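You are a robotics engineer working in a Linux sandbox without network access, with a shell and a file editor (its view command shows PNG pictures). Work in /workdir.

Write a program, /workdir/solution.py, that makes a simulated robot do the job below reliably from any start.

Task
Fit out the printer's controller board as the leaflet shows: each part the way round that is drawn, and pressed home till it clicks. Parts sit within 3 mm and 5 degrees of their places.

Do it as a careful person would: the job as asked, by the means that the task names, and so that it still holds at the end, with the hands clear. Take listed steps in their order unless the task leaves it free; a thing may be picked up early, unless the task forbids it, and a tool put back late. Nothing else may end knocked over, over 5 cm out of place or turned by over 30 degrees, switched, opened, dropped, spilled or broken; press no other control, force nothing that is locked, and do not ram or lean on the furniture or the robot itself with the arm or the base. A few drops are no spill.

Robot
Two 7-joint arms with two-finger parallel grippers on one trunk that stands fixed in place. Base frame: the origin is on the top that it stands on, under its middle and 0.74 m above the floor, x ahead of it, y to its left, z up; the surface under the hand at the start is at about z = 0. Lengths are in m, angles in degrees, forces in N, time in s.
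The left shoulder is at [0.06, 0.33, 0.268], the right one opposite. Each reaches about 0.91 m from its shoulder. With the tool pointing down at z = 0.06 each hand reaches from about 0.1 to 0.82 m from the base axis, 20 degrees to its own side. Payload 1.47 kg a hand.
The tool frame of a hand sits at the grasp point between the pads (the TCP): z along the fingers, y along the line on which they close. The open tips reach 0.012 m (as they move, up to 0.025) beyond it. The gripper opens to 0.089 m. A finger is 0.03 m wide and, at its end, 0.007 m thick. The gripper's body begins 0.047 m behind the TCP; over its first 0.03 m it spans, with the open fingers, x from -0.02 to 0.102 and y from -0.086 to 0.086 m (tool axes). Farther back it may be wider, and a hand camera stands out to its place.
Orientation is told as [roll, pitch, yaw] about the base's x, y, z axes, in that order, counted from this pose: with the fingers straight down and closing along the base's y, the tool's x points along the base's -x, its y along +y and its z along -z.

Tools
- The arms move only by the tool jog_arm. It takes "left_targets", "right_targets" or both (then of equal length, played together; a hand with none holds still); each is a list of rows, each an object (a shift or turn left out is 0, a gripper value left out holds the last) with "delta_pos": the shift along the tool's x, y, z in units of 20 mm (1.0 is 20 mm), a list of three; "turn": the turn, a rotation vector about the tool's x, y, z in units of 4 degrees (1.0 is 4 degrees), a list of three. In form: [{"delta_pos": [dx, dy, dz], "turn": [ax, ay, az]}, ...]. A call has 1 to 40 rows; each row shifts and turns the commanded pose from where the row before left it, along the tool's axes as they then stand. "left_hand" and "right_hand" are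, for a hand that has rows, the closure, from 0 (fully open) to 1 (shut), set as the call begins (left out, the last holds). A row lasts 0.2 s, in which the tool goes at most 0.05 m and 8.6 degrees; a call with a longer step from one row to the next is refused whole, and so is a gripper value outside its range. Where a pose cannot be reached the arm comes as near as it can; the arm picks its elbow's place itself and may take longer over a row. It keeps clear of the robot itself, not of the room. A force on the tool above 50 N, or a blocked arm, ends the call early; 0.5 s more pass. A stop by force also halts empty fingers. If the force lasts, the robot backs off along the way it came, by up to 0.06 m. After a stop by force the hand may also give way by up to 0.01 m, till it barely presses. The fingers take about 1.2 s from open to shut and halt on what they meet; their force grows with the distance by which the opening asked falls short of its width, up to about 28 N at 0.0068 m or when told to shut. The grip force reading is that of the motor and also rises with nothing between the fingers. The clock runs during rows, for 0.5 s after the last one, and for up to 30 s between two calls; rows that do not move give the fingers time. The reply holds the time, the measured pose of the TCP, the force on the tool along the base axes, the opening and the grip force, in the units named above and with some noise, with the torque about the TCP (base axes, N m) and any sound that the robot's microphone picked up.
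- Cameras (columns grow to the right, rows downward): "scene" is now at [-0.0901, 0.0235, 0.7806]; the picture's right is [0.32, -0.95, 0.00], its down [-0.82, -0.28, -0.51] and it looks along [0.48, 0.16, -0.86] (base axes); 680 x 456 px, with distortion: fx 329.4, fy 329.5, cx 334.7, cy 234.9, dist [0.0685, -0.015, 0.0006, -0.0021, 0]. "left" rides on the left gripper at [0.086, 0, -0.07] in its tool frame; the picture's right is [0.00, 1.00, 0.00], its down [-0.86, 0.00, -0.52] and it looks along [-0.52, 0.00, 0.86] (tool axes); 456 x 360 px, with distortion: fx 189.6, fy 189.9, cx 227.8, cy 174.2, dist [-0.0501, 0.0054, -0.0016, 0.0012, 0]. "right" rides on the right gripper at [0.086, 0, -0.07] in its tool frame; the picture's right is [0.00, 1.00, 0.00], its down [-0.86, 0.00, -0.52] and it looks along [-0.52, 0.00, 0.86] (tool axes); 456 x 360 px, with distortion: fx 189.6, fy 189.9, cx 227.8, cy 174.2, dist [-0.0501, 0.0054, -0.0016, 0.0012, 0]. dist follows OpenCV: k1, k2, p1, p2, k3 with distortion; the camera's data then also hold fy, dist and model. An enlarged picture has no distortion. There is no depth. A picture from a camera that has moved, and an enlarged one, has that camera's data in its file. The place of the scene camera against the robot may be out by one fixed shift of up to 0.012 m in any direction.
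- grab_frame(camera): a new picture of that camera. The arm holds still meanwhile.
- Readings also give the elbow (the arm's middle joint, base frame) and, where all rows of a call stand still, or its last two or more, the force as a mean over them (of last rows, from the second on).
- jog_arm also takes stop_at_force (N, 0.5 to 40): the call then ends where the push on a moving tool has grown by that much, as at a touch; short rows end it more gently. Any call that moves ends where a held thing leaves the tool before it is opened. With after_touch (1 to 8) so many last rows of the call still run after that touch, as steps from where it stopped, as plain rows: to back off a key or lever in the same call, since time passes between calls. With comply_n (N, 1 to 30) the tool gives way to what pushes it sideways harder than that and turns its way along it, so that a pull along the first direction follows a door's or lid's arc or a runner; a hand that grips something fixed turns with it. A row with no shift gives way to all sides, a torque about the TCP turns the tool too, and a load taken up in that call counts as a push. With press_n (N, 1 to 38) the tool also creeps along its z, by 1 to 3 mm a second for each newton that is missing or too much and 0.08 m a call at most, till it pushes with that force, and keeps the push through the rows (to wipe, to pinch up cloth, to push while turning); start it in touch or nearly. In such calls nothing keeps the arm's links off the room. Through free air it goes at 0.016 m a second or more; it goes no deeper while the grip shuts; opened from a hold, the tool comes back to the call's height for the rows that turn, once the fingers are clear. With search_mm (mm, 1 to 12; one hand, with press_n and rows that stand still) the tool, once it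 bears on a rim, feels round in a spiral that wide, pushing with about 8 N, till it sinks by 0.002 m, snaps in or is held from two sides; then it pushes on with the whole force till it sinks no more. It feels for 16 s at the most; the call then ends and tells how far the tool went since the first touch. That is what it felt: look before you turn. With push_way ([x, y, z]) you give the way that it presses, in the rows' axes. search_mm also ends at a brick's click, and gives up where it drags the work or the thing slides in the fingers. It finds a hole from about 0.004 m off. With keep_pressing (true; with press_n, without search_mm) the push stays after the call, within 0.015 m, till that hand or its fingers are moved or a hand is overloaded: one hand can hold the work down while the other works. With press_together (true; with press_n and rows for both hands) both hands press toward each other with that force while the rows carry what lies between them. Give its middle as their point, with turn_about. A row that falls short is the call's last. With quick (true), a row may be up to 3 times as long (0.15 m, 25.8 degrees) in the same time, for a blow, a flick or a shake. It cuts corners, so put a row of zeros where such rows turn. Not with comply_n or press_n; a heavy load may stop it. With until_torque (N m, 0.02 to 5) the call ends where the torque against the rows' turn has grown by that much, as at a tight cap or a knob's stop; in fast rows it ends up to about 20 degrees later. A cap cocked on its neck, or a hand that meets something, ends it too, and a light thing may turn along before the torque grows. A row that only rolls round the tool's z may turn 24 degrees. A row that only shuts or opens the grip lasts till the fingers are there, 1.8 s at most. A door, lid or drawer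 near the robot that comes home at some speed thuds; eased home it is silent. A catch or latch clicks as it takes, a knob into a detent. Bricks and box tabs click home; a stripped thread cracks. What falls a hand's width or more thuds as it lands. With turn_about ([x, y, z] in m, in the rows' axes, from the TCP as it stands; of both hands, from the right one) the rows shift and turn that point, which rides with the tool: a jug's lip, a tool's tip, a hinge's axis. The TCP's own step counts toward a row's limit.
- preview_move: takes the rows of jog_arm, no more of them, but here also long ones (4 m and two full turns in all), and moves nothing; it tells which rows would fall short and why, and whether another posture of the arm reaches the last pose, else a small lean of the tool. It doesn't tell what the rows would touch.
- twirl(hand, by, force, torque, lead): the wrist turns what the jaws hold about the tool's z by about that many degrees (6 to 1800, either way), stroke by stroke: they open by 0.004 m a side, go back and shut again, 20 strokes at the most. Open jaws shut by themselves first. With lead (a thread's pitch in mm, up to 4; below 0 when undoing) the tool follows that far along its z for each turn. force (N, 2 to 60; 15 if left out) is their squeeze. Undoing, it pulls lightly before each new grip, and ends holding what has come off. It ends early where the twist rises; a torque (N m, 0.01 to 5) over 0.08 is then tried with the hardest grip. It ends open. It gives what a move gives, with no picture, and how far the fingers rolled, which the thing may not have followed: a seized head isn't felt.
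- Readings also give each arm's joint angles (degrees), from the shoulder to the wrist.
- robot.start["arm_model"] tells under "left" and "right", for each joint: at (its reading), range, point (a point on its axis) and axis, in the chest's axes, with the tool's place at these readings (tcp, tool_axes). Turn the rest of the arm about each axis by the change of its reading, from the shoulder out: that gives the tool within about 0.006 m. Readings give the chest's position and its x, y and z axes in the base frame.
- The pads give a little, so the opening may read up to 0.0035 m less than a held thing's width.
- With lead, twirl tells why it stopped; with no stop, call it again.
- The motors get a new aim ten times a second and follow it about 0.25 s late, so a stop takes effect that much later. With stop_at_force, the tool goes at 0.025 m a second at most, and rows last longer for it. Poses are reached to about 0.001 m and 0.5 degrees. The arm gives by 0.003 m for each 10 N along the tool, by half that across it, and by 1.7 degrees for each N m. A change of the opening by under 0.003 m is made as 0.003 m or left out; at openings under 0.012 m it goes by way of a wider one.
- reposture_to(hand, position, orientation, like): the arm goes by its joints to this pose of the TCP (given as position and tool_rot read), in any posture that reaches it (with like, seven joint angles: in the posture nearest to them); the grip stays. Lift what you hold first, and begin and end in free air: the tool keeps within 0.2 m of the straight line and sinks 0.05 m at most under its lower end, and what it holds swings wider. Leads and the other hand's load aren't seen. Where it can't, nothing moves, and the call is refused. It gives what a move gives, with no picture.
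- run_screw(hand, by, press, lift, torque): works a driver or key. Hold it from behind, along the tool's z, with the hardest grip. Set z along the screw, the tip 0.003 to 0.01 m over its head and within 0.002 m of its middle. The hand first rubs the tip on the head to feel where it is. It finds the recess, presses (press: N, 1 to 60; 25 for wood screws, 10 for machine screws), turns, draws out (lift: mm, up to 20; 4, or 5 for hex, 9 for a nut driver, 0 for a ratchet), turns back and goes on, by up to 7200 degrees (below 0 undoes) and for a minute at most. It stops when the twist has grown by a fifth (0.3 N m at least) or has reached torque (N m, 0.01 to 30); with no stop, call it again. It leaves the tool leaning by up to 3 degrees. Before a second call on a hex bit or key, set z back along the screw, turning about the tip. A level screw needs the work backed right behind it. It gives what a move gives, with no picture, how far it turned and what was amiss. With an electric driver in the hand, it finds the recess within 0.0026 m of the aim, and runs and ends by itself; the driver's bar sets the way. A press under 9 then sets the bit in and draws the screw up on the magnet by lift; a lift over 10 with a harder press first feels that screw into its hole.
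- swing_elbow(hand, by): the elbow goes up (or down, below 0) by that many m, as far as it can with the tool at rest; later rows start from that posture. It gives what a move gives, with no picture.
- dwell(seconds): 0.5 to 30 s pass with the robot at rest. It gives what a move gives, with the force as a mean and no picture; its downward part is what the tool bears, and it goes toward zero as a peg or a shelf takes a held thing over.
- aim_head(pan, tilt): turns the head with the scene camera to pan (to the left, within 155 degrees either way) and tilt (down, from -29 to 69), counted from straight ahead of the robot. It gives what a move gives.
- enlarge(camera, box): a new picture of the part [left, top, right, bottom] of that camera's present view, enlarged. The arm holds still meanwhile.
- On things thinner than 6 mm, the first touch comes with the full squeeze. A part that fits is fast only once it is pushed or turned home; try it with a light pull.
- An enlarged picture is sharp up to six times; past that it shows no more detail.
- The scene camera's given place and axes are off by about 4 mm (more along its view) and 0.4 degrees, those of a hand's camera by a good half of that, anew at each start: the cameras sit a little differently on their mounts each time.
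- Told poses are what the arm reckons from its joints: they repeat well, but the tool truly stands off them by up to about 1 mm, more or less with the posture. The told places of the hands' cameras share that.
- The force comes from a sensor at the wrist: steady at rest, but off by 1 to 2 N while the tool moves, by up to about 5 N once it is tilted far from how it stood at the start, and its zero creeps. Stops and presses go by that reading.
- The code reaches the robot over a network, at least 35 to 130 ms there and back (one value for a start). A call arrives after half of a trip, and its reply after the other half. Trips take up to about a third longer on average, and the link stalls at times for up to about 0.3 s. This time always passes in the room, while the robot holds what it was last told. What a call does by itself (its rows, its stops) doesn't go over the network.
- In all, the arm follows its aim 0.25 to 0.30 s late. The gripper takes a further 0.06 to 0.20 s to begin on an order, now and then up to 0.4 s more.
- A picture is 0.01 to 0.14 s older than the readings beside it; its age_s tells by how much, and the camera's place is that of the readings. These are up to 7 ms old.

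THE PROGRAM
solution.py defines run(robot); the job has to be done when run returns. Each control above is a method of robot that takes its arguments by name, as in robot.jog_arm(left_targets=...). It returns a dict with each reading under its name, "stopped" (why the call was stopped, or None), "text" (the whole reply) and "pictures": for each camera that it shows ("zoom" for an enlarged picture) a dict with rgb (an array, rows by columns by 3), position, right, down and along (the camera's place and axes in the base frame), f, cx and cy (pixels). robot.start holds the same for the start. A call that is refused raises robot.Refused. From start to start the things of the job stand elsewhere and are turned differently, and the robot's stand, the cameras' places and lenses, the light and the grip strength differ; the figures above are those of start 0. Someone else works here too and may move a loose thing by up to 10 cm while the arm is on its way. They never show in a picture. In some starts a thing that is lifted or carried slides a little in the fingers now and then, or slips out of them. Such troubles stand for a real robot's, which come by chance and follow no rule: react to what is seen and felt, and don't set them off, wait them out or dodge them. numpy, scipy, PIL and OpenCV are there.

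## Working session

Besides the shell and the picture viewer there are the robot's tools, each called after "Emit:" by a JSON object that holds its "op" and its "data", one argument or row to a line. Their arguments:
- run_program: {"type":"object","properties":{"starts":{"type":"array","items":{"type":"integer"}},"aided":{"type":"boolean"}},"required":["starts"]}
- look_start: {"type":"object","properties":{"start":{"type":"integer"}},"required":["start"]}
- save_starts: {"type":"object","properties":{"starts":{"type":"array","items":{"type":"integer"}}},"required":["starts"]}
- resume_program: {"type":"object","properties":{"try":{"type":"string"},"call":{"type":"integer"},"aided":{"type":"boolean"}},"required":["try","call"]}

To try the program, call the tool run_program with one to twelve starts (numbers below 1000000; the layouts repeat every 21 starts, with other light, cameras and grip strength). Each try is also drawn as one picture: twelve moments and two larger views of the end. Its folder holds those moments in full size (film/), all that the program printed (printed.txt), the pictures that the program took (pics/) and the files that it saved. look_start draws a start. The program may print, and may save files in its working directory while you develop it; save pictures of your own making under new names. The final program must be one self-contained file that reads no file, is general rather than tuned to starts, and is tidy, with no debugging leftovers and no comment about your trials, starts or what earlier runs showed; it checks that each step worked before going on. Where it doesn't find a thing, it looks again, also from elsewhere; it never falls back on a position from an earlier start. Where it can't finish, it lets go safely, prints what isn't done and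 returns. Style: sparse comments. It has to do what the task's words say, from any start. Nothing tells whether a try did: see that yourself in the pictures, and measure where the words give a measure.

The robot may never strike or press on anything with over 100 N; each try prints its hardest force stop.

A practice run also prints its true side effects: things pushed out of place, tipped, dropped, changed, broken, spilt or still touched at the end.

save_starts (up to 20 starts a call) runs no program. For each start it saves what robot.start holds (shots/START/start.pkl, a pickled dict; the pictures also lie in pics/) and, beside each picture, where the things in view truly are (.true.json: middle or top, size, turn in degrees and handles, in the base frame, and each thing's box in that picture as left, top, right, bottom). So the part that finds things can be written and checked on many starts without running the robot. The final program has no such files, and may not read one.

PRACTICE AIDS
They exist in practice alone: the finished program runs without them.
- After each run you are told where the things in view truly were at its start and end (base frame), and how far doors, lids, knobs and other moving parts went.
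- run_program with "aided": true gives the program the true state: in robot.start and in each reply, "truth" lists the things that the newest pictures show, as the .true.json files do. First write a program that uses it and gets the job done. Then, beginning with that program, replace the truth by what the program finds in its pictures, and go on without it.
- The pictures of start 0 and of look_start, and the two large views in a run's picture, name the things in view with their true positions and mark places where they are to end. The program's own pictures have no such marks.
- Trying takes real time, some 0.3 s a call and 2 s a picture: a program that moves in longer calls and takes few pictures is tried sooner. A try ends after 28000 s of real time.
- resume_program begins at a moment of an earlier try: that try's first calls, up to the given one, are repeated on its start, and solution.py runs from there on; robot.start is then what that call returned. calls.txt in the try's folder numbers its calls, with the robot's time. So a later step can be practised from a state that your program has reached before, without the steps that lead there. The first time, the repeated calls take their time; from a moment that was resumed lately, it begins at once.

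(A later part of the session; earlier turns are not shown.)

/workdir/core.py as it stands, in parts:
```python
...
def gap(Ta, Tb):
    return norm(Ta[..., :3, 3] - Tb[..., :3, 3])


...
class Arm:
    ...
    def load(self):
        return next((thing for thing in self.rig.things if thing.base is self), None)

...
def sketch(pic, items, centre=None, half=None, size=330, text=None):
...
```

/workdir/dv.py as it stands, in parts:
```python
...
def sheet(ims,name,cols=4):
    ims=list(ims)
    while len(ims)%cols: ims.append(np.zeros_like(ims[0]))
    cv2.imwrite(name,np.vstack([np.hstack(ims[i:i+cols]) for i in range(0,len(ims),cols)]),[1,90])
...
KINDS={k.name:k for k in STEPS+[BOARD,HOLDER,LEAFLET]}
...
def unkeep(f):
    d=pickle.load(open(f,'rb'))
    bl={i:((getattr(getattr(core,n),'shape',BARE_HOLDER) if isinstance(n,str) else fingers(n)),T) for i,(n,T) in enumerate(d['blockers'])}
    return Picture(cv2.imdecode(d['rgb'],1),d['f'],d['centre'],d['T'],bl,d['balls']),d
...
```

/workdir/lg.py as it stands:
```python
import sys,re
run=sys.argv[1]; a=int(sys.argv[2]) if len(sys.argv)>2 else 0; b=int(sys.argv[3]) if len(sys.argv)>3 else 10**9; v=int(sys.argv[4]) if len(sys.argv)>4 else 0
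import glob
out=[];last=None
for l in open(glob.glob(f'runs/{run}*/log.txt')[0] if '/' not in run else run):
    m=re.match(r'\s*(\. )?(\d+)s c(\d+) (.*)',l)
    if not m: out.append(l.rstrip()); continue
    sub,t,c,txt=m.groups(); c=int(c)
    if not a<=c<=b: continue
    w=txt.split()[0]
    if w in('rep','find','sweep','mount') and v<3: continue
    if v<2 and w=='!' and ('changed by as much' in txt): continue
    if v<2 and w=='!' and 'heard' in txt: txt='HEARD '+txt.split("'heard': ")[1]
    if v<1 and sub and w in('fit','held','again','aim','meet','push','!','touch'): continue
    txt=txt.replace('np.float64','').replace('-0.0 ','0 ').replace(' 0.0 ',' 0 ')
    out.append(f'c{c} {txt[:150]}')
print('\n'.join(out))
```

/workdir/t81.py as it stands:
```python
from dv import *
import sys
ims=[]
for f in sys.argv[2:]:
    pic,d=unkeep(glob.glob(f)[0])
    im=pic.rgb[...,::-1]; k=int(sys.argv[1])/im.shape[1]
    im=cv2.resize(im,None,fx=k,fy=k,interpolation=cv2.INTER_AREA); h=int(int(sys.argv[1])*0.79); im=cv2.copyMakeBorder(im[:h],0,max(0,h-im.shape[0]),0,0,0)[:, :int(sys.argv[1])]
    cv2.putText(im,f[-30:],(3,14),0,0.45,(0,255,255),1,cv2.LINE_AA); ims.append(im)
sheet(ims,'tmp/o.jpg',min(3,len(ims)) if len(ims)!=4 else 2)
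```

```bash
cd /workdir && python lg.py runs/034_start40/log.txt 425 930 0 | grep -v "suspects\|resync" | cut -c1-155 | sed 's/ buried.*gap/ gap/' | awk '!/examine fuse 0.0/' | head -50
```

```text
c435 shut right fuse 18.40 for 18.50 F [27.6] [0.0 -0.4 -0.2] [0.4 -0.1 -0.1 0 0.1 0.2]
c439 TROUBLE the fuse slipped out of the fingers
c440 search fuse [315.0 295.6 0.0] 36
c456 examine fuse 0.54 [233.7 245.9 2.2] up [1.0 0 0.1] level 0.00 gap -0.17 [('blue fuse', [0.234, 0.245, 0.002], 86)]
c456 way fuse [233.7 245.9 2.2] right open 30.60 18.60 tilt 15.51
c465 shut right fuse 18.40 for 18.60 F [27.9] [0.1 -0.6 0.0] [-0.3 -0.3 -0.4 0 -0.1 0.1]
c467 lay fuse [361.6 -166.6 1.5] up [1.0 0 0.1] tool -0.96
c470 TROUBLE the fuse slipped out of the fingers
c471 search fuse [339.2 -185.6 0.0] 36
c493 examine fuse 0.47 [298.3 -226.9 2.2] up [1.0 0 0.1] level 0.00 gap 0.06 [('blue fuse', [0.299, -0.227, 0.002], 86)]
c493 way fuse [298.3 -226.9 2.2] left open 30.50 18.50 tilt 0.00
c502 shut left fuse 18.40 for 18.50 F [27.7] [0.3 -0.2 1.4] [-0.2 0.3 -0.4 0 -0.1 0.0]
c504 refused l [74.7 33.4 -8.9 88.3 5.9 58.6 121.0] [42.5 22.8 4.6 104.3 60.4 89.9 -59.7]
c507 TROUBLE the fuse slipped out of the fingers
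c507 search fuse [115.7 -142.9 0.0] 36
c515 search fuse [-4.3 -62.9 0.0] 0
c536 search fuse [120.0 -140.0 0.0] 323
c545 search fuse [160.0 140.0 0.0] 266
c557 search fuse [280.0 500.0 0.0] 209
c576 search fuse [680.0 380.0 0.0] 141
c584 search fuse [120.0 -420.0 0.0] 67
c584 search fuse [560.0 660.0 0.0] 60
c592 search fuse [440.0 180.0 0.0] 37
c607 search fuse [0.0 -380.0 0.0] 26
c607 search fuse [400.0 -140.0 0.0] 22
c616 search fuse [0.0 380.0 0.0] 17
c616 search fuse [80.0 -500.0 0.0] 14
c616 search fuse [120.0 20.0 0.0] 12
c626 TROUBLE no fuse is to be seen
c626 search fuse [80.0 420.0 0.0] 9
c637 search fuse [200.0 -380.0 0.0] 5
c648 search fuse [520.0 420.0 0.0] 3
c668 search fuse [0.0 -460.0 0.0] 2
c668 search fuse [920.0 300.0 0.0] 1
c688 search fuse [120.0 -140.0 0.0] 321
c697 search fuse [160.0 140.0 0.0] 257
c705 search fuse [280.0 500.0 0.0] 213
c720 examine fuse 0.10 [294.8 477.3 9.3] up [0.0 0 -1.0] level 0.00 gap -1.09 [('motor driver', [0.303, 0.473, 0.008], 93)]
c720 way fuse [294.8 477.3 9.3] left open 12.80 0.80 tilt 15.00
c723 way fuse [294.5 466.2 9.5] left open 17.30 5.30 tilt 0.00
c726 TROUBLE the fuse has to be looked at anew
c726 search fuse [115.7 -142.9 0.0] 36
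c735 search fuse [75.7 -22.9 0.0] 0
c758 search fuse [120.0 -140.0 0.0] 319
c767 search fuse [160.0 140.0 0.0] 254
c790 search fuse [280.0 500.0 0.0] 203
c809 search fuse [680.0 380.0 0.0] 133
c826 examine fuse 0.12 [350.9 306.8 62.1] up [0.7 0.1 -0.7] level None gap -2.00 [('blue fuse', [0.355, 0.31, 0.054], 2)]
c826 way fuse [350.9 306.8 62.1] left open 30.50 18.50 tilt 5.19
c833 shut left fuse 0.00 for 18.50 F [21.6] [-0.3 0 3.4] [0.2 -0.1 -0.2 -0.1 0.2 -0.2]
```

```bash
cd /workdir && python lg.py runs/034_start40/log.txt 500 516 3 | cut -c1-220; tail -12 runs/034_start40/printed.txt | cut -c1-300; ls runs/034_start40 | grep "^k05[0-4]" | tr '\n' ' '; python t81.py 750 'runs/034_start40/k0515*' 'runs/034_start40/k0536*'; python - <<'EOF'
import glob,pickle
for f in sorted(glob.glob('/workdir/runs/034_start40/k0[5-9]*search*.pkl')+glob.glob('/workdir/runs/034_start40/k0[5-9]*exam*.pkl')):
    d=pickle.load(open(f,'rb'))
    r=[t['centre'] for t in d['truth'] if t['name']=='blue fuse' and t['centre'][2]<0.05]
    if r: print(f,r)
EOF
```

```text
c500 ! jog_arm stopped in row 8 (left hand): the force on the tool changed by as much as was asked; the commanded pose now li {}
c500 touch [-0.5 0.2 1.1 0 -0.1 0.0] -0.47 [0.1 -0.2 1.9]
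c502 shut left fuse 18.40 for 18.50 F [27.7] [0.3 -0.2 1.4] [-0.2 0.3 -0.4 0 -0.1 0.0]
c504 held fuse stayed 2.07 1.00 slid 2.36 [-1.1 0 1.0 0 -2.6 0.0]
c504 fit fuse 0.98 [0 0 0 0.6 -0.3 -0.1]
c504 refused l [74.7 33.4 -8.9 88.3 5.9 58.6 121.0] [42.5 22.8 4.6 104.3 60.4 89.9 -59.7]
c505 rep l [73.8 3.8 -16.6 70.3 18.0 83.5 83.7] off 3.51 [286.3 -166.6 537.1]
c506 ! reposture_to stopped (left hand): the held thing left the tool; the commanded pose is now the measured one {'heard': 'thud, thud'}
c507 TROUBLE the fuse slipped out of the fingers
c507 search fuse [115.7 -142.9 0.0] 36
c508 rep l [73.3 -20.4 0 148.6 9.2 27.4 36.0] off 0.90 [178.4 -89.1 216.8]
c515 suspects fuse (0.01, [21, -34, 5]) (0.0, [-52, -352, 2]) (0.0, [3, -298, 7]) (0.0, [321, -26, 3])
c515 search fuse [-4.3 -62.9 0.0] 0
c516 rep l [102.5 -6.0 -13.3 125.5 -1.6 60.4 60.0] off 4.87 [69.6 -104.4 216.0]
k0504_held_fuse.pkl k0515_search.pkl k0523_search.pkl k0536_overview.pkl k0545_search.pkl /workdir/runs/034_start40/k0515_search.pkl [[-0.432, -0.274, 0.005]]
/workdir/runs/034_start40/k0523_search.pkl [[-0.432, -0.274, 0.005]]
/workdir/runs/034_start40/k0545_search.pkl [[-0.432, -0.274, 0.005]]
/workdir/runs/034_start40/k0557_search.pkl [[-0.432, -0.274, 0.005]]
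/workdir/runs/034_start40/k0569_search.pkl [[-0.432, -0.274, 0.005]]
/workdir/runs/034_start40/k0572_examine_fuse.pkl [[-0.432, -0.274, 0.005]]
/workdir/runs/034_start40/k0576_examine_fuse.pkl [[-0.432, -0.274, 0.005]]
/workdir/runs/034_start40/k0584_search.pkl [[-0.432, -0.274, 0.005]]
/workdir/runs/034_start40/k0592_search.pkl [[-0.432, -0.274, 0.005]]
/workdir/runs/034_start40/k0600_search.pkl [[-0.432, -0.274, 0.005]]
/workdir/runs/034_start40/k0603_examine_fuse.pkl [[-0.432, -0.274, 0.005]]
/workdir/runs/034_start40/k0607_examine_fuse.pkl [[-0.432, -0.274, 0.005]]
/workdir/runs/034_start40/k0616_search.pkl [[-0.432, -0.274, 0.005]]
/workdir/runs/034_start40/k0626_search.pkl [[-0.432, -0.274, 0.005]]
/workdir/runs/034_start40/k0637_search.pkl [[-0.432, -0.274, 0.005]]
/workdir/runs/034_start40/k0648_search.pkl [[-0.432, -0.274, 0.005]]
/workdir/runs/034_start40/k0657_search.pkl [[-0.432, -0.274, 0.005]]
/workdir/runs/034_start40/k0662_examine_fuse.pkl [[-0.432, -0.274, 0.005]]
/workdir/runs/034_start40/k0668_examine_fuse.pkl [[-0.432, -0.274, 0.005]]
/workdir/runs/034_start40/k0676_search.pkl [[-0.432, -0.274, 0.005]]
/workdir/runs/034_start40/k0697_search.pkl [[-0.432, -0.274, 0.005]]
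/workdir/runs/034_start40/k0705_search.pkl [[-0.432, -0.274, 0.005]]
/workdir/runs/034_start40/k0713_search.pkl [[-0.432, -0.274, 0.005]]
/workdir/runs/034_start40/k0716_examine_fuse.pkl [[-0.432, -0.274, 0.005]]
/workdir/runs/034_start40/k0720_examine_fuse.pkl [[-0.432, -0.274, 0.005]]
/workdir/runs/034_start40/k0735_search.pkl [[-0.432, -0.274, 0.005]]
/workdir/runs/034_start40/k0746_search.pkl [[-0.432, -0.274, 0.005]]
/workdir/runs/034_start40/k0767_search.pkl [[-0.432, -0.274, 0.005]]
/workdir/runs/034_start40/k0778_search.pkl [[-0.432, -0.274, 0.005]]
/workdir/runs/034_start40/k0784_examine_fuse.pkl [[-0.432, -0.274, 0.005]]
/workdir/runs/034_start40/k0790_examine_fuse.pkl [[-0.432, -0.274, 0.005]]
/workdir/runs/034_start40/k0800_search.pkl [[-0.432, -0.274, 0.005]]
/workdir/runs/034_start40/k0803_examine_fuse.pkl [[-0.432, -0.274, 0.005]]
/workdir/runs/034_start40/k0809_examine_fuse.pkl [[-0.432, -0.274, 0.005]]
/workdir/runs/034_start40/k0819_search.pkl [[-0.432, -0.274, 0.005]]
/workdir/runs/034_start40/k0822_examine_fuse.pkl [[-0.432, -0.274, 0.005]]
/workdir/runs/034_start40/k0826_examine_fuse.pkl [[-0.432, -0.274, 0.005]]
/workdir/runs/034_start40/k0845_search.pkl [[-0.432, -0.274, 0.005]]
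/workdir/runs/034_start40/k0866_search.pkl [[-0.432, -0.274, 0.005]]
/workdir/runs/034_start40/k0874_search.pkl [[-0.432, -0.274, 0.005]]
/workdir/runs/034_start40/k0883_search.pkl [[-0.432, -0.274, 0.005]]
/workdir/runs/034_start40/k0891_search.pkl [[-0.432, -0.274, 0.005]]
/workdir/runs/034_start40/k0899_search.pkl [[-0.432, -0.274, 0.005]]
/workdir/runs/034_start40/k0907_search.pkl [[-0.432, -0.274, 0.005]]
/workdir/runs/034_start40/k0917_search.pkl [[-0.432, -0.274, 0.005]]
/workdir/runs/034_start40/k0925_search.pkl [[-0.432, -0.274, 0.005]]
```

View /workdir/tmp/o.jpg

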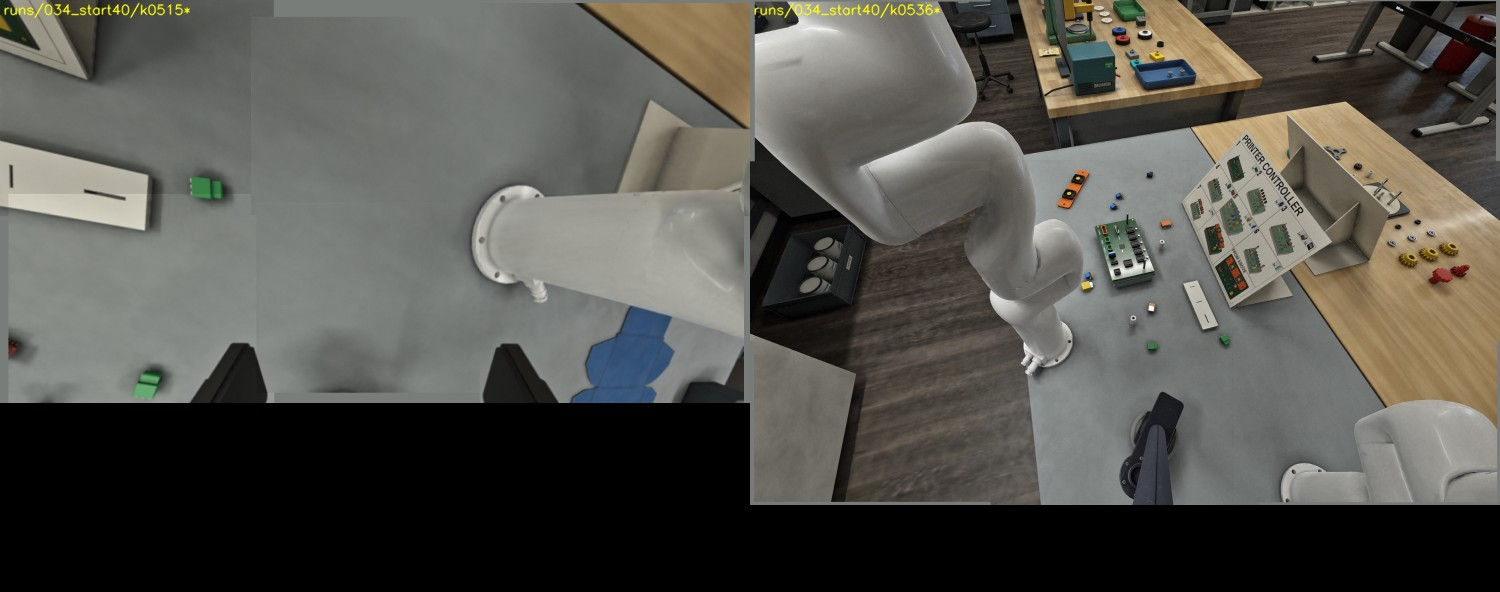

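```bash
cd /workdir && ls runs/034_start*/k*gone* ; python lg.py runs/034_start37/log.txt 63 68 1 | cut -c1-150;python lg.py runs/034_start37/log.txt 245 251 1 | cut -c1-150; cat > t82.py <<'EOF'
from dv import *
ims=[]
for f in sorted(glob.glob('runs/034_start*/k*gone*'))[:8]:
    pic,d=unkeep(f); K=KINDS[f.split('gone_')[1][:-4].replace('_',' ')]
    pic.blockers={k:v for k,v in pic.blockers.items() if not(v[0] is K.shape and gap(v[1],d['T0'])<0.01)}
    ims.append(core.sketch(pic,[(K.shape,d['T0'])],None,0.05,380,text=f[9:]))
sheet(ims,'tmp/o.jpg',4)
EOF
python t82.py
```

```text
runs/034_start35/k0301_gone_fuse.pkl
runs/034_start36/k0835_gone_card.pkl
runs/034_start36/k0860_gone_card.pkl
runs/034_start36/k0947_gone_card.pkl
runs/034_start37/k0068_gone_card.pkl
runs/034_start37/k0251_gone_card.pkl
runs/034_start37/k0433_gone_card.pkl
c63 examine card 0.37 [373.8 309.6 46.6] up [0 1.0 0.3] level None buried 0.00 gap -0.49 [('memory card', [0.373, 0.31, 0.048], 73)]
c63 raking 3.85 width 45.00 top False tilt 7.00 [-15.7 -12.4 0.0]
c63 rake card [373.8 309.6 46.6] left
c67 again board [1.51] 0.70 [0.9 0.3 0 0 0.1 0.1]
c67 fit board 0.67 [0 0 0.1 0 0 -0.0]
c68 again card [-0.32] 0.99 [-0.2 -0.1 -0.5 0 -0.9 -0.3]
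c68 TROUBLE the card is not where it was
c245 examine card 0.36 [363.8 340.8 49.8] up [0.2 0.9 0.3] level None buried 0.01 gap -1.32 [('memory card', [0.364, 0.341, 0.051], 70)]
c245 way card [363.8 340.8 49.8] right open 28.00 24.00 tilt 12.10
c250 again board [1.94] 0.92 [0.2 -0.5 -0.2 0 0 -0.0]
c250 fit board 0.79 [0 0 0.1 0 0 -0.0]
c251 again card [-0.25] 0.96 [0.5 0.3 -0.9 -0.1 -0.5 -0.2]
c251 TROUBLE the card is not where it was
c251 search card [348.6 330.7 0.0] 36
```

View /workdir/tmp/o.jpg

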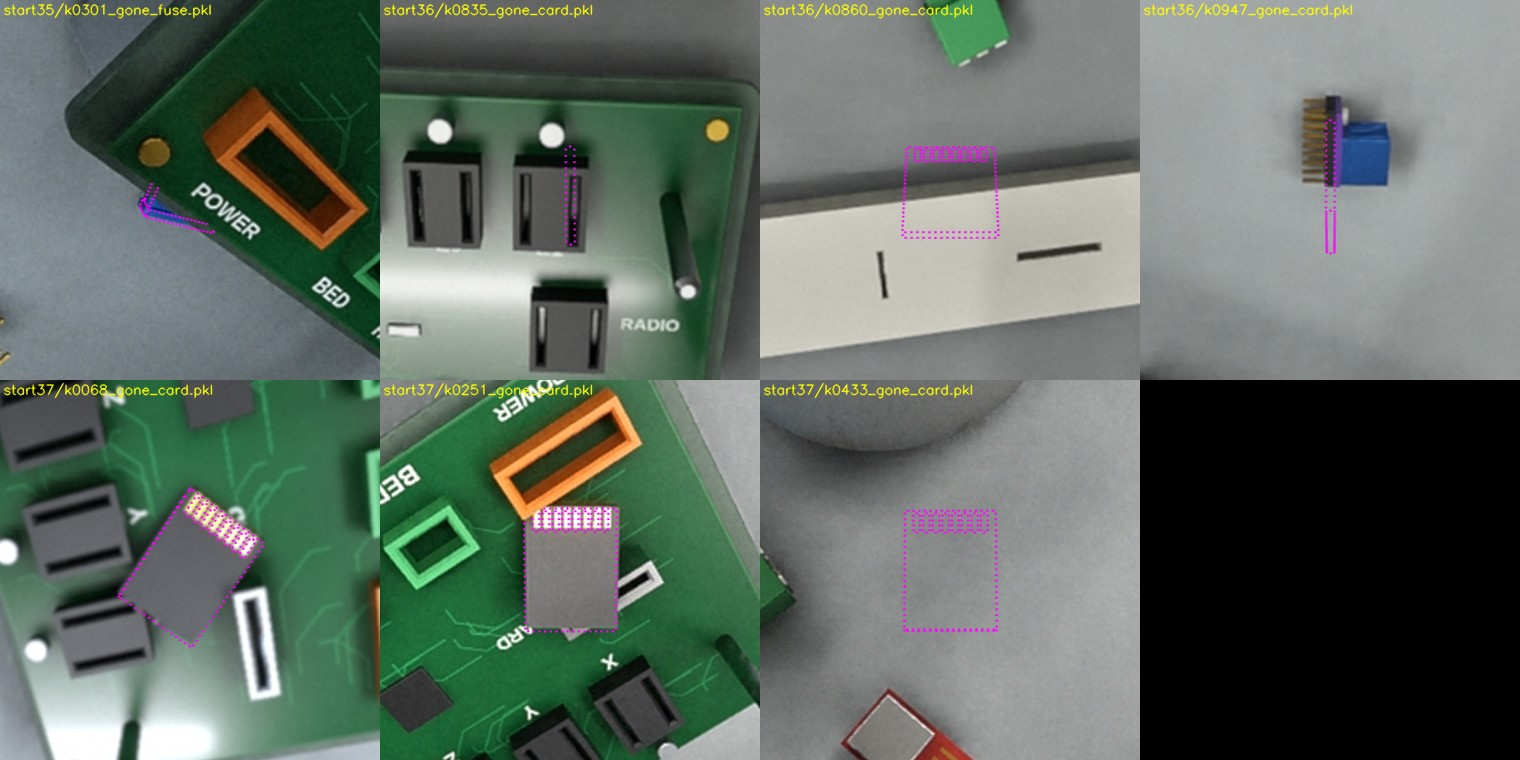

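```bash
cd /workdir && ls && wc -l src/* && cat build.py ed.py
```

```text
ba.py
ba2.py
build.py
core.py
devhead.py
dv.py
ed.py
fake.py
fk.sh
kin.py
lg.py
lib0.py
mosaic.py
pics
rect.py
runs
shots
showtrue.py
sk.py
solution.py
src
st.py
st2.py
st3.py
start0
survey.py
t1.py
t10.py
t11.py
t12.py
t13.py
t14.py
t15.py
t16.py
t17.py
t18.py
t19.py
t2.py
t20.py
t21.py
t22.py
t23.py
t24.py
t25.py
t26.py
t27.py
t28.py
t3.py
t30.py
t31.py
t4.py
t40.py
t41.py
t42.py
t43.py
t44.py
t45.py
t46.py
t5.py
t50.py
t51.py
t52.py
t53.py
t6.py
t60.py
t61.py
t62.py
t63.py
t64.py
t7.py
t70.py
t71.py
t72.py
t73.py
t74.py
t75.py
t76.py
t8.py
t80.py
t81.py
t82.py
t9.py
tmp
vs.py
x1.py
x10.py
x11.py
x12.py
x13.py
x14.py
x15.py
x16.py
x17.py
x2.py
x3.py
x4.py
x5.py
x7.py
x8.py
x9.py
    88 src/a_head.py
    79 src/b_kin.py
   118 src/c_shapes.py
   198 src/d_things.py
   355 src/e_vision.py
   215 src/f_space.py
   354 src/g_rig.py
   198 src/h_find.py
   362 src/i_plan.py
   133 src/j_look.py
   382 src/k_skills.py
    96 src/l_main.py
  2578 total
import glob,sys,re
src=''.join(open(f).read() for f in sorted(glob.glob('/workdir/src/*.py')))
dev=open('/workdir/devhead.py').read()
open('/workdir/core.py','w').write(src+dev)
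if len(sys.argv)>1:
    if sys.argv[1]=='final':
        out=''.join(l for l in src.splitlines(True) if not l.rstrip().endswith('#D'))
    else:
        out=src+dev+''.join(open(f).read() for f in sys.argv[1:] if f!='dev')
    open('/workdir/solution.py','w').write(out)
def sub(f,a,b,n=1):
    f='/workdir/src/'+f; s=open(f).read(); assert s.count(a)>=1,(f,a); assert n==0 or s.count(a)==n,(f,a,s.count(a)); open(f,'w').write(s.replace(a,b))
def cut(f,a,b,new):
    f='/workdir/src/'+f; s=open(f).read(); i=s.index(a); j=s.index(b,i+1) if b else len(s); open(f,'w').write(s[:i]+new+s[j:])
```

```bash
cd /workdir && cat src/i_plan.py
```

```text
# ---------------------------------------------------------------- planning

PAD, PLATE = 0.0145, 0.016
Grip = collections.namedtuple('Grip', 'held width cost')
Reach = collections.namedtuple('Reach', 'arm grip opening q')
Rake = collections.namedtuple('Rake', 'arm path opening on_top q')


def backed(T, by):
    return T @ pose(p=-by * Z)


def lowest(T, width):
    hand = place(T, hand_balls(width))
    return (hand[:, 2] - hand[:, 3]).min()


def effort(arm, q):
    return strain(arm.hand, q) + norm(q - arm.q) / 250


def clasp(shape, R, tip, cost):
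    """The grip with the tool's axes R and the middle of its tips near a point, both in the thing's frame; None if poor."""
    pts = (np.vstack([shape.edges[:, :3], shape.faces[:, :3]]) - tip) @ R
    pts = pts[(np.abs(pts[:, 0]) < PAD) & (np.abs(pts[:, 1]) < 0.04) & (pts[:, 2] < -0.6 * MM)]
    if len(pts) < 8:
        return None
    lo, hi = pts[:, 1].min(), pts[:, 1].max()
    sides = [pts[np.abs(pts[:, 1] - end) < 0.8 * MM][:, ::2] for end in (lo, hi)]
    patch = (np.min([side.max(0) for side in sides], 0) - np.max([side.min(0) for side in sides], 0)) / MM
    if hi - lo > 0.06 or patch.min() < 0.8 or patch.max() < 3:
        return None
    tool = pose(R, tip + R @ (0, (lo + hi) / 2, -tip_reach(hi - lo)))
    return Grip(inv(tool), hi - lo, cost + 2 - np.prod(np.minimum(patch, 12)) ** 0.5 / 6)


def best_first(grips):
    return sorted(filter(None, grips), key=lambda grip: grip.cost)


@functools.lru_cache
def top_grips(kind):
    """Grips from above, with which a part can be fitted."""
    grips = []
    for top, yaw, aside in itertools.product(kind.tops, range(0, 360, 30 if kind is PILLAR else 90), (0, 0.007, -0.007)):
        R = rot(2, yaw) @ DOWN
        if not (kind is CARD and yaw % 180 or kind is BRIDGE and aside):
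            grips.append(clasp(kind.shape, R, top * Z + aside * R[:, 0], abs(aside) * 120))
    return best_first(grips)


def tip_height(thing, at):
    """How low the finger tips may go, and how low they need go, to take a loose thing at that place."""
    pts = apply(thing.T, thing.shape.edges[:, :3])
    height = pts[norm((pts - at)[:, :2]) < 0.04, 2]
    return max(height.min(), thing.level or 0) + np.clip(0.25 * np.ptp(height) - 0.001, 0.0003, 0.0025), height.max() - 0.02


def around(thing, things):
    return Space('left', [other for other in things if other is not thing], np.zeros((0, 4)), [thing.middle])


def thin(thing):
    return thing.kind is CARD and thing.lies_flat


def pinches(card):
    """Grips for a card that lies flat. The fingers' ends would ride up over it; their corners get a hold on its long edges."""
    grips, width = [], card.shape.hi[0] - card.shape.lo[0]
    for yaw, tilt, along in itertools.product((-90, 90), (-40, -20, 20, 40), (0.007, 0.016, 0.024)):
        R = rot(2, heading(card.T) + yaw) @ DOWN @ rot(1, tilt)
        tool = pose(R, apply(card.T, along * Z) - R @ (-0.013 * np.sign(tilt), 0, tip_reach(width)))
        tool = shifted(tool, (card.level - lowest(tool, width)) * Z)
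        grips.append(Grip(inv(tool) @ card.T, width, abs(tilt) / 30 + abs(along - 0.016) * 60))
    return best_first(grips)


def free_grips(thing, others=()):
    """Grips for a thing however it lies, each as deep as the things around it allow."""
    T, shape, space, grips, lines = thing.T, thing.shape, around(thing, others), [], []
    if thin(thing):
        return [grip for grip in pinches(thing) if fits(space, T @ inv(grip.held), grip.width, 0.006)]
    large = thing.kind.large
    for axis in np.swapaxes(thing.kind.alike[:, :3, :3], 1, 2).reshape(-1, 3) @ T[:3, :3].T:
        lines += [way for way in (axis, -axis) if abs(way[2]) < 0.75 and all(way @ line < 0.99 for line in lines)]
    asides = np.array([0, 20, -20, 42, -42, 70, -70] if large else range(-18, 19, 6)) * MM
    for across, tilt, aside in itertools.product(lines, (0, 15, -15, 30, -30, 45, -45), asides):
        down = unit(across * across[2] - Z)
        R = np.c_[np.cross(across, down), across, down] @ rot(1, tilt)
        tip = thing.middle + aside * (T[:3, 0] if large else np.cross(across, down))
        floor, enough = tip_height(thing, tip)
        tip += down * (max(floor + PLATE * abs(R[2, 0]), enough) - tip[2]) / down[2]
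        for short in np.arange(0, 0.022, 0.0015):
            cost = np.degrees(np.arccos(min(-R[2, 2], 1))) / 15 + abs(aside) * 40 + short * 100
            grip = clasp(shape, T[:3, :3].T @ R, apply(inv(T), tip - short * R[:, 2]), cost)
            if fits(space, T @ inv(grip.held), grip.width, 0.006) if grip else not large:
                grips.append(grip)
                break
    return best_first(grips)


def fits(space, T, width, play):
    """Whether the hand has room at T to close from this play onto this width."""
    return lowest(T, width) > -0.5 * MM and min(space.hand_room(T, w, table=False) for w in (width, width + play)) > 0


def low_grips(thing):
    """Grips for a thing that does not stand upright, which leave its top free for the other hand."""
    T, kind = thing.T, thing.kind
    if kind.large or thin(thing):
        return [grip for grip in free_grips(thing) if beside(grip, top_grips(kind))]
    tip = thing.middle + T[:3, 2] * (kind.waist - PLATE - kind.shape.middle[2])
    tip[2] = max(tip_height(thing, tip))
    tools = T[:3, :3].T @ rot(2, np.degrees(np.arctan2(T[1, 2], T[0, 2])) + np.array([0, 180])) @ DOWN
    return best_first(clasp(kind.shape, R, apply(inv(T), tip), 0) for R in tools if abs(R[2, 0]) > 0.9)


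def beside(grip, takes):
    """Those of the grips for the other hand that this grip leaves room for."""
    giving = place(inv(grip.held), np.vstack([hand_balls(grip.width), hand_balls(grip.width + 0.008)]))
    return [take for take in takes if min(apart(place(backed(inv(take.held), by), hand_balls(take.width + 0.008)), giving)
                                          for by in (0, 0.02, 0.05)) > 0.3 * MM]


def upright(T):
    return T[2, 2] > 0.9


@functools.lru_cache
def stands(kind):
    """The ways in which a part can be laid down, each with whether it can then be taken up for good."""
    rests = [rest @ alike for rest in kind.rests for alike in kind.alike]
    return [(rest, upright(rest) or bool(low_grips(Thing(kind, rest)))) for rest in rests]


def layings(kind, grip, onward=True):
    """The ways (rest, pose when let go) to lay a part down from this grip. It may be let go a little askew or high."""
    ways, most = [], 3 if kind.large else 20 if onward else 60
    for rest in (rest for rest, handy in stands(kind) if handy or not onward):
        down = (rest @ inv(grip.held))[:3, 2]
        lean, mid = np.degrees(np.arccos(np.clip(-down[2], -1, 1))), apply(rest, kind.shape.middle)
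        askew = Rotation.from_rotvec(unit(np.cross(Z, down)) * np.clip(lean - 40, 0, most), degrees=True).as_matrix()
        freed = pose(askew, mid) @ shifted(rest, -mid)
        drop = max(-lowest(freed @ inv(grip.held), grip.width + 0.008), 0)
        if lean < 43 + most and drop < (0.007 if onward else 0.02):
            ways.append((lean + drop / MM + 30 * kind.large * (not upright(rest)), rest, shifted(freed, drop * Z)))
    return [way[1:] for way in sorted(ways, key=lambda way: way[0])]


def approach(space, T, width, rise, table=True, way=None):
    """Poses from T back along the tool's axis, or another way, if the hand is clear at all of them."""
    path = shifted(T, np.linspace(0, rise, 5)[:, None] * (-T[:3, 2] if way is None else way))
    room = space.hand_room(path, width, table)
    return path[::2] if room[0] > 0 and room[1:].min() > 0.001 and room[-1] > 0.008 else None


def reach(arm, thing, grip, T=None):
    """How the arm comes at a thing on the table (or at T, where it will lie) for this grip; None if it can't."""
    space, tool = arm.space(thing), (thing.T if T is None else T) @ inv(grip.held)
    failures = sum(gap(tool, other) < 0.01 and angle(tool, other) < 10 for other in arm.rig.tried)
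    if failures > 1 or norm(tool[:3, 3] - SHOULDER[arm.hand]) > 0.98 or T is None and not fits(space, tool, grip.width, 0):
        return None
    for play in (0.012, 0.007, 0.004)[thin(thing):]:
        path = approach(space, tool, grip.width + play + 0.002, 0.105, table=False)
        if path is not None:
            qs, cost = space.stance(path, arm.q, grip.width), grip.cost + 1 - 80 * play + 3 * failures
            return None if qs is None else Reach(arm, grip._replace(cost=cost), grip.width + play, qs[-1])
    return None


def overhang(board, pts):
    return (np.abs(apply(inv(board.T), pts)) - board.shape.hi)[..., :2].max(-1)


def strokes(rig, thing):
    """Shifts that bring a hemmed-in thing to where it can be gripped, with their costs."""
    board, mid, laid = rig.board, thing.middle, Thing(thing.kind, thing.flattened(0))
    others = [other for other in rig.things if other is not thing]
    space, grips, found = Space('left', others, np.zeros((0, 4)), rig.area), free_grips(laid)[:12], []
    body = mid + 0.85 * (apply(thing.T, thing.shape.rough.edges[:, :3]) - mid)
    for way in rot(2, heading(board.T) + np.arange(0, 360, 15))[:, :, 0]:
        shifts = np.arange(0.008, 0.1, 0.004)[:, None] * way
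        beyond = overhang(board, mid + shifts)
        fall = (mid[2] > DECK) * np.select([beyond > 0.008, beyond > -0.012], [2, 9])
        ends = shifted(spun(laid.T, laid.shape, (0, 20, -20))[:, None], shifts + np.outer(DECK * (beyond < 0) + 0.003, Z))
        handy = np.mean([space.hand_room(ends @ inv(grip.held), grip.width + 0.01, False) > 0.003 for grip in grips], (0, 1))
        blocked = np.maximum.accumulate((clearance(others, body + shifts[:, None]) < 0).mean(1))
        outward = -np.minimum(space.inside(mid + shifts), 0)
        cost = norm(shifts) / 0.03 + 10 * np.exp(-8 * handy) + fall + 30 * blocked + outward / 0.01
        found.append((cost.min() + rig.rng.normal(0, 0.3 + 0.1 * rig.troubles), shifts[cost.argmin()]))
    return sorted(found, key=lambda stroke: stroke[0])


def cast(balls, pts, way):
    """How far sets of balls can go along a way till they touch one of the points."""
    to = pts - balls[..., None, :3]
    along = to @ way
    slack = balls[..., 3:] ** 2 - norm(to) ** 2 + along ** 2
    return np.where(slack > 0, along - np.sqrt(np.abs(slack)), 1).min((-1, -2))


def toes(rig, thing, shift, width, on_top, count=150):
    """Tool poses, with their costs, from which the lowest finger tip can slide a thing by that shift."""
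    rng, mid, way = rig.rng, thing.middle, -Z if on_top else unit(shift)
    pts = apply(thing.T, np.vstack([thing.shape.rough.edges[::2, :3], thing.shape.rough.faces[::2, :3]]))
    floor, top = pts[:, 2].min(), pts[:, 2].max()
    tilts = np.c_[rng.choice((7, 16, 28) if width else (0, 0, 16), count), rng.choice((0, 0, 20, 40), count)] * rng.choice((-1, 1), (count, 2))
    R = rot(2, np.degrees(np.arctan2(shift[1], shift[0])) + rng.choice(range(0, 360, 15 if on_top else 90), count))
    R = R @ DOWN @ rot(0, tilts[:, 0]) @ rot(1, tilts[:, 1])
    tips = hand_balls(width)[hand_balls(width)[:, 3] < 0.01]
    balls = place(pose(R), tips)
    soles = balls[..., :3] - balls[..., 3:] * Z
    weight = np.exp((soles[..., 2:].min(1, keepdims=True) - soles[..., 2:]) / 0.0003)
    aside = np.cross(way, rng.normal(0, 0.25 * thing.shape.radius, (count, 3))) * (1, 1, 0)
    height = top if on_top else floor + 0.0006 + (top - floor - 0.002) * rng.random((count, 1)) ** 2
    T = pose(R, mid * (1, 1, 0) + height * Z + aside - (weight * soles).sum(1) / weight.sum(1) - 0.06 * way)
    ahead = cast(place(T, tips), pts, way)
    T = shifted(T, (ahead[:, None] - 0.003 * (not on_top)) * way)
    path = shifted(T, np.linspace(0, shift, int(norm(shift) / 0.008) + 2)[:, None])
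    room = around(thing, rig.things).hand_room(path, width, False).min(0)
    cost = np.abs(tilts).sum(1) / 30 + norm(aside) / 0.004 + 0.5 * bool(width) - np.minimum(room, 0.002) / 0.001
    cost += 2 * (thing.lies_flat != on_top) + (0 if on_top else (height[:, 0] - floor) / 0.005)
    clear = (room > 0.0004) & (np.abs(ahead - 0.06) < (0.003 if on_top and thing.lies_flat else 0.04))
    return zip(cost[clear], T[clear])


def raking(rig, thing):
    """How a finger tip can slide a hemmed-in thing into the open, pressing on it or pushing from behind; None if it can't."""
    options = [(cost + more, T, shift, width, on_top) for cost, shift in strokes(rig, thing)[:8]
               for width, on_top in itertools.product((0, 0.045, OPEN), (True, False))
               for more, T in sorted(toes(rig, thing, shift, width, on_top), key=lambda toe: toe[0])[:3]]
    for _, T, shift, width, on_top in sorted(options, key=lambda option: option[0])[:40]:
        over = shifted(T, 0.03 * Z)
        path = np.array([backed(over, 0.08), over, T, shifted(T, shift), shifted(over, shift + 0.05 * Z)])
        for arm in rig.arms:
            space = arm.space(thing)
            qs = space.stance(path, arm.q, width) if space.hand_room(path, width, False).min() > 0 else None
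            if qs is not None:
                note('raking', _, 'width', width * 1000, 'top', on_top, 'tilt', np.degrees(np.arccos(min(-T[2, 2], 1))), shift * 1000)  #D
                return Rake(arm, path, width, on_top, qs[0])
    return None


def seatings(arm, kind, seat, grip):
    """Yields the ways (pose of the part, posture over it) in which the arm can bring a part home in this grip."""
    space, square = arm.space(), grip.held[2, 2] < -0.96 and norm(inv(grip.held)[:2, 3]) < 0.015
    for T in arm.rig.board.T @ seat @ kind.alike:
        tool = T @ inv(grip.held)
        path = approach(space, tool, grip.width + 0.003, kind.travel + 0.07, way=Z) if square else None
        qs = None if path is None else space.stance(path, arm.q, grip.width)
        if qs is not None:
            yield T, qs[-1]


def open_spots(rig, spots, cost, *ignored):
    """The best few of these places on the table, by their cost and the room around them, with that room."""
    things = [thing for thing in rig.things if thing not in ignored and thing.base not in rig.arms]
    room = Space('left', things, np.vstack([column_balls(hand) for hand in HANDS]), rig.area).room
    room = np.min([room(np.c_[spots + z * Z, np.zeros(len(spots))][:, None], False) for z in (0.01, 0.1)], 0)
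    chosen = []
    for i in np.argsort(cost - np.minimum(room, 0.085) + rig.rng.normal(0, 0.002 + 0.005 * rig.troubles, len(cost))):
        if len(chosen) < 12 and all(norm(spots[i] - p) > 0.05 for p, _ in chosen):
            chosen.append((spots[i], room[i]))
    return chosen


def meeting(giver, thing, grip, takes):
    """Yields where the other arm can take the part over, in one of the given grips: (giver's posture, Reach)."""
    taker, shape, takes = giver.other, thing.shape, beside(grip, takes)
    if not takes:
        return
    spaces = giver.space(thing), taker.space(thing)
    body, inward = hand_balls(0.03)[:len(BODY)], -np.sign(SHOULDER[giver.hand][1])
    spots = grid(np.arange(0.3, 0.6, 0.03), np.arange(-0.15, 0.16, 0.03), [0])
    for spot, room in open_spots(giver.rig, spots, 0.3 * norm(spots - 0.42 * X), thing)[:5]:
        for ahead, roll in itertools.product((-0.2, -0.7, 0.3), (0, 20, -20)):
            aims = unit(np.array([[ahead, inward, -1], [ahead, -inward, -1]])) @ rot(0, roll)
            R = Rotation.align_vectors([*aims, Z], [grip.held[2, :3], -Z, grip.held[0, :3]], (1, 1, 0.01))[0].as_matrix()
            T = pose(R, spot + ((0.13 if room > 0.04 else 0.18) + 0.12 * thing.kind.large) * Z - R @ shape.middle)
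            path = approach(spaces[0], T @ inv(grip.held), grip.width + 0.008, 0.09)
            qs = None if path is None or spaces[0].hand_room(path[0], 0.04) < 0.025 else spaces[0].stance(path, giver.q, grip.width)
            if qs is None:
                continue
            space = taker.space(thing)
            space.balls = np.vstack([space.balls, arm_balls(giver.hand, qs[0]) + (0, 0, 0, 0.01), place(path[0], body)])
            for take in takes[:4]:
                way = approach(space, T @ inv(take.held), take.width + 0.008, 0.07)
                ts = None if way is None or spaces[1].hand_room(way[0], 0.04) < 0.025 else space.stance(way, taker.q, take.width)
                if ts is not None:
                    yield qs[0], Reach(taker, take, take.width + 0.008, ts[-1])


class Plan:
    """The choices for bringing a part of one kind to one seat."""

    def __init__(self, rig, kind, seat):
        self.rig, self.kind, self.seat = rig, kind, seat
        self.takes, self.known = functools.lru_cache(self.takes), {}

    def takes(self, arm):
        """The grips in which this arm can fit the part; their cost includes its strain in doing so."""
        grips = []
        for grip in top_grips(self.kind):
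            strains = [strain(arm.hand, q) for _, q in itertools.islice(seatings(arm, self.kind, self.seat, grip), 2)]
            grips.append(strains and grip._replace(cost=grip.cost + 0.6 * min(strains)))
        return best_first(grips)

    def recall(self, key, work):
        """The result of some work, which is done only once for each key."""
        key = tuple(part.round(3).tobytes() if isinstance(part, np.ndarray) else part for part in key)
            self.known[key] = work()

    def last_pick(self, thing, laid=None):
        """The best pick of the thing, as it lies or will be laid, from which it gets to the seat without being put down."""
        T, arms = thing.T if laid is None else laid, self.rig.arms
        if upright(T):
            return next(self.ranked(thing, [(arm, grip) for arm in arms for grip in self.takes(arm)], laid), None)

        def passes(way):
            return self.recall((way.arm, way.grip.held), lambda: any(meeting(way.arm, thing, way.grip, self.takes(way.arm.other))))

        grips = self.recall((T[2],), lambda: low_grips(Thing(self.kind, T)))
        options = [(arm, grip._replace(cost=grip.cost + self.takes(arm.other)[0].cost))
                   for grip in grips for arm in arms if self.takes(arm.other)]
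        return next(filter(passes, self.ranked(thing, options, laid)), None)

    def ranked(self, thing, options, T=None):
        """Yields the ways to come at the thing for these arms and grips, the better ones first."""
        ways = filter(None, (reach(arm, thing, grip, T) for arm, grip in sorted(options, key=lambda option: option[1].cost)))
        while some := list(itertools.islice(ways, 8)):
            yield from sorted(some, key=lambda way: way.grip.cost + 0.6 * effort(way.arm, way.q) + self.rig.jitter())

    def lay_by(self, arm, thing, grip, onward=True):
        """Where to lay the thing, held in this grip, so that it can go on to the seat: (rest, pose, Reach); or None."""
        spots = self.rig.bare
        far = np.array([norm((spots - SHOULDER[hand])[:, :2]) for hand in HANDS])
        cost = 0.15 * norm(spots - 0.36 * X) + 0.5 * np.maximum(far.max(0) - 0.58, 0.28 - far.min(0)).clip(0)
        spots = [spot for spot, room in open_spots(self.rig, spots, cost, thing) if room > 0.02 + thing.shape.radius]
        for (rest, freed), spot in itertools.product(layings(self.kind, grip, onward)[:2], spots):
            for turn in flat(spot[0], spot[1], self.rig.rng.permutation(np.arange(0, 360, 45))):
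                way = reach(arm, thing, grip, turn @ freed)
                if way and (not onward or self.last_pick(thing, turn @ rest)):
                    return turn @ rest, turn @ freed, way
        return None

    def pick(self, things):
        """Which of the things to take up, and how: for good if that can be done, else to lay it somewhere handier."""
        for thing in things:
            way = self.last_pick(thing) if self.kind.large or not thing.astray else None
            if way:
                return thing, way
        grips = functools.lru_cache(lambda thing: free_grips(thing, self.rig.things))
        for onward, thing in itertools.product((True, False), things):
            options = [(arm, grip) for grip in grips(thing) if layings(self.kind, grip, onward) for arm in self.rig.arms]
            for way in itertools.islice(self.ranked(thing, options), 8):
                if self.lay_by(way.arm, thing, way.grip, onward):
                    return thing, way
        return things[0], None
```

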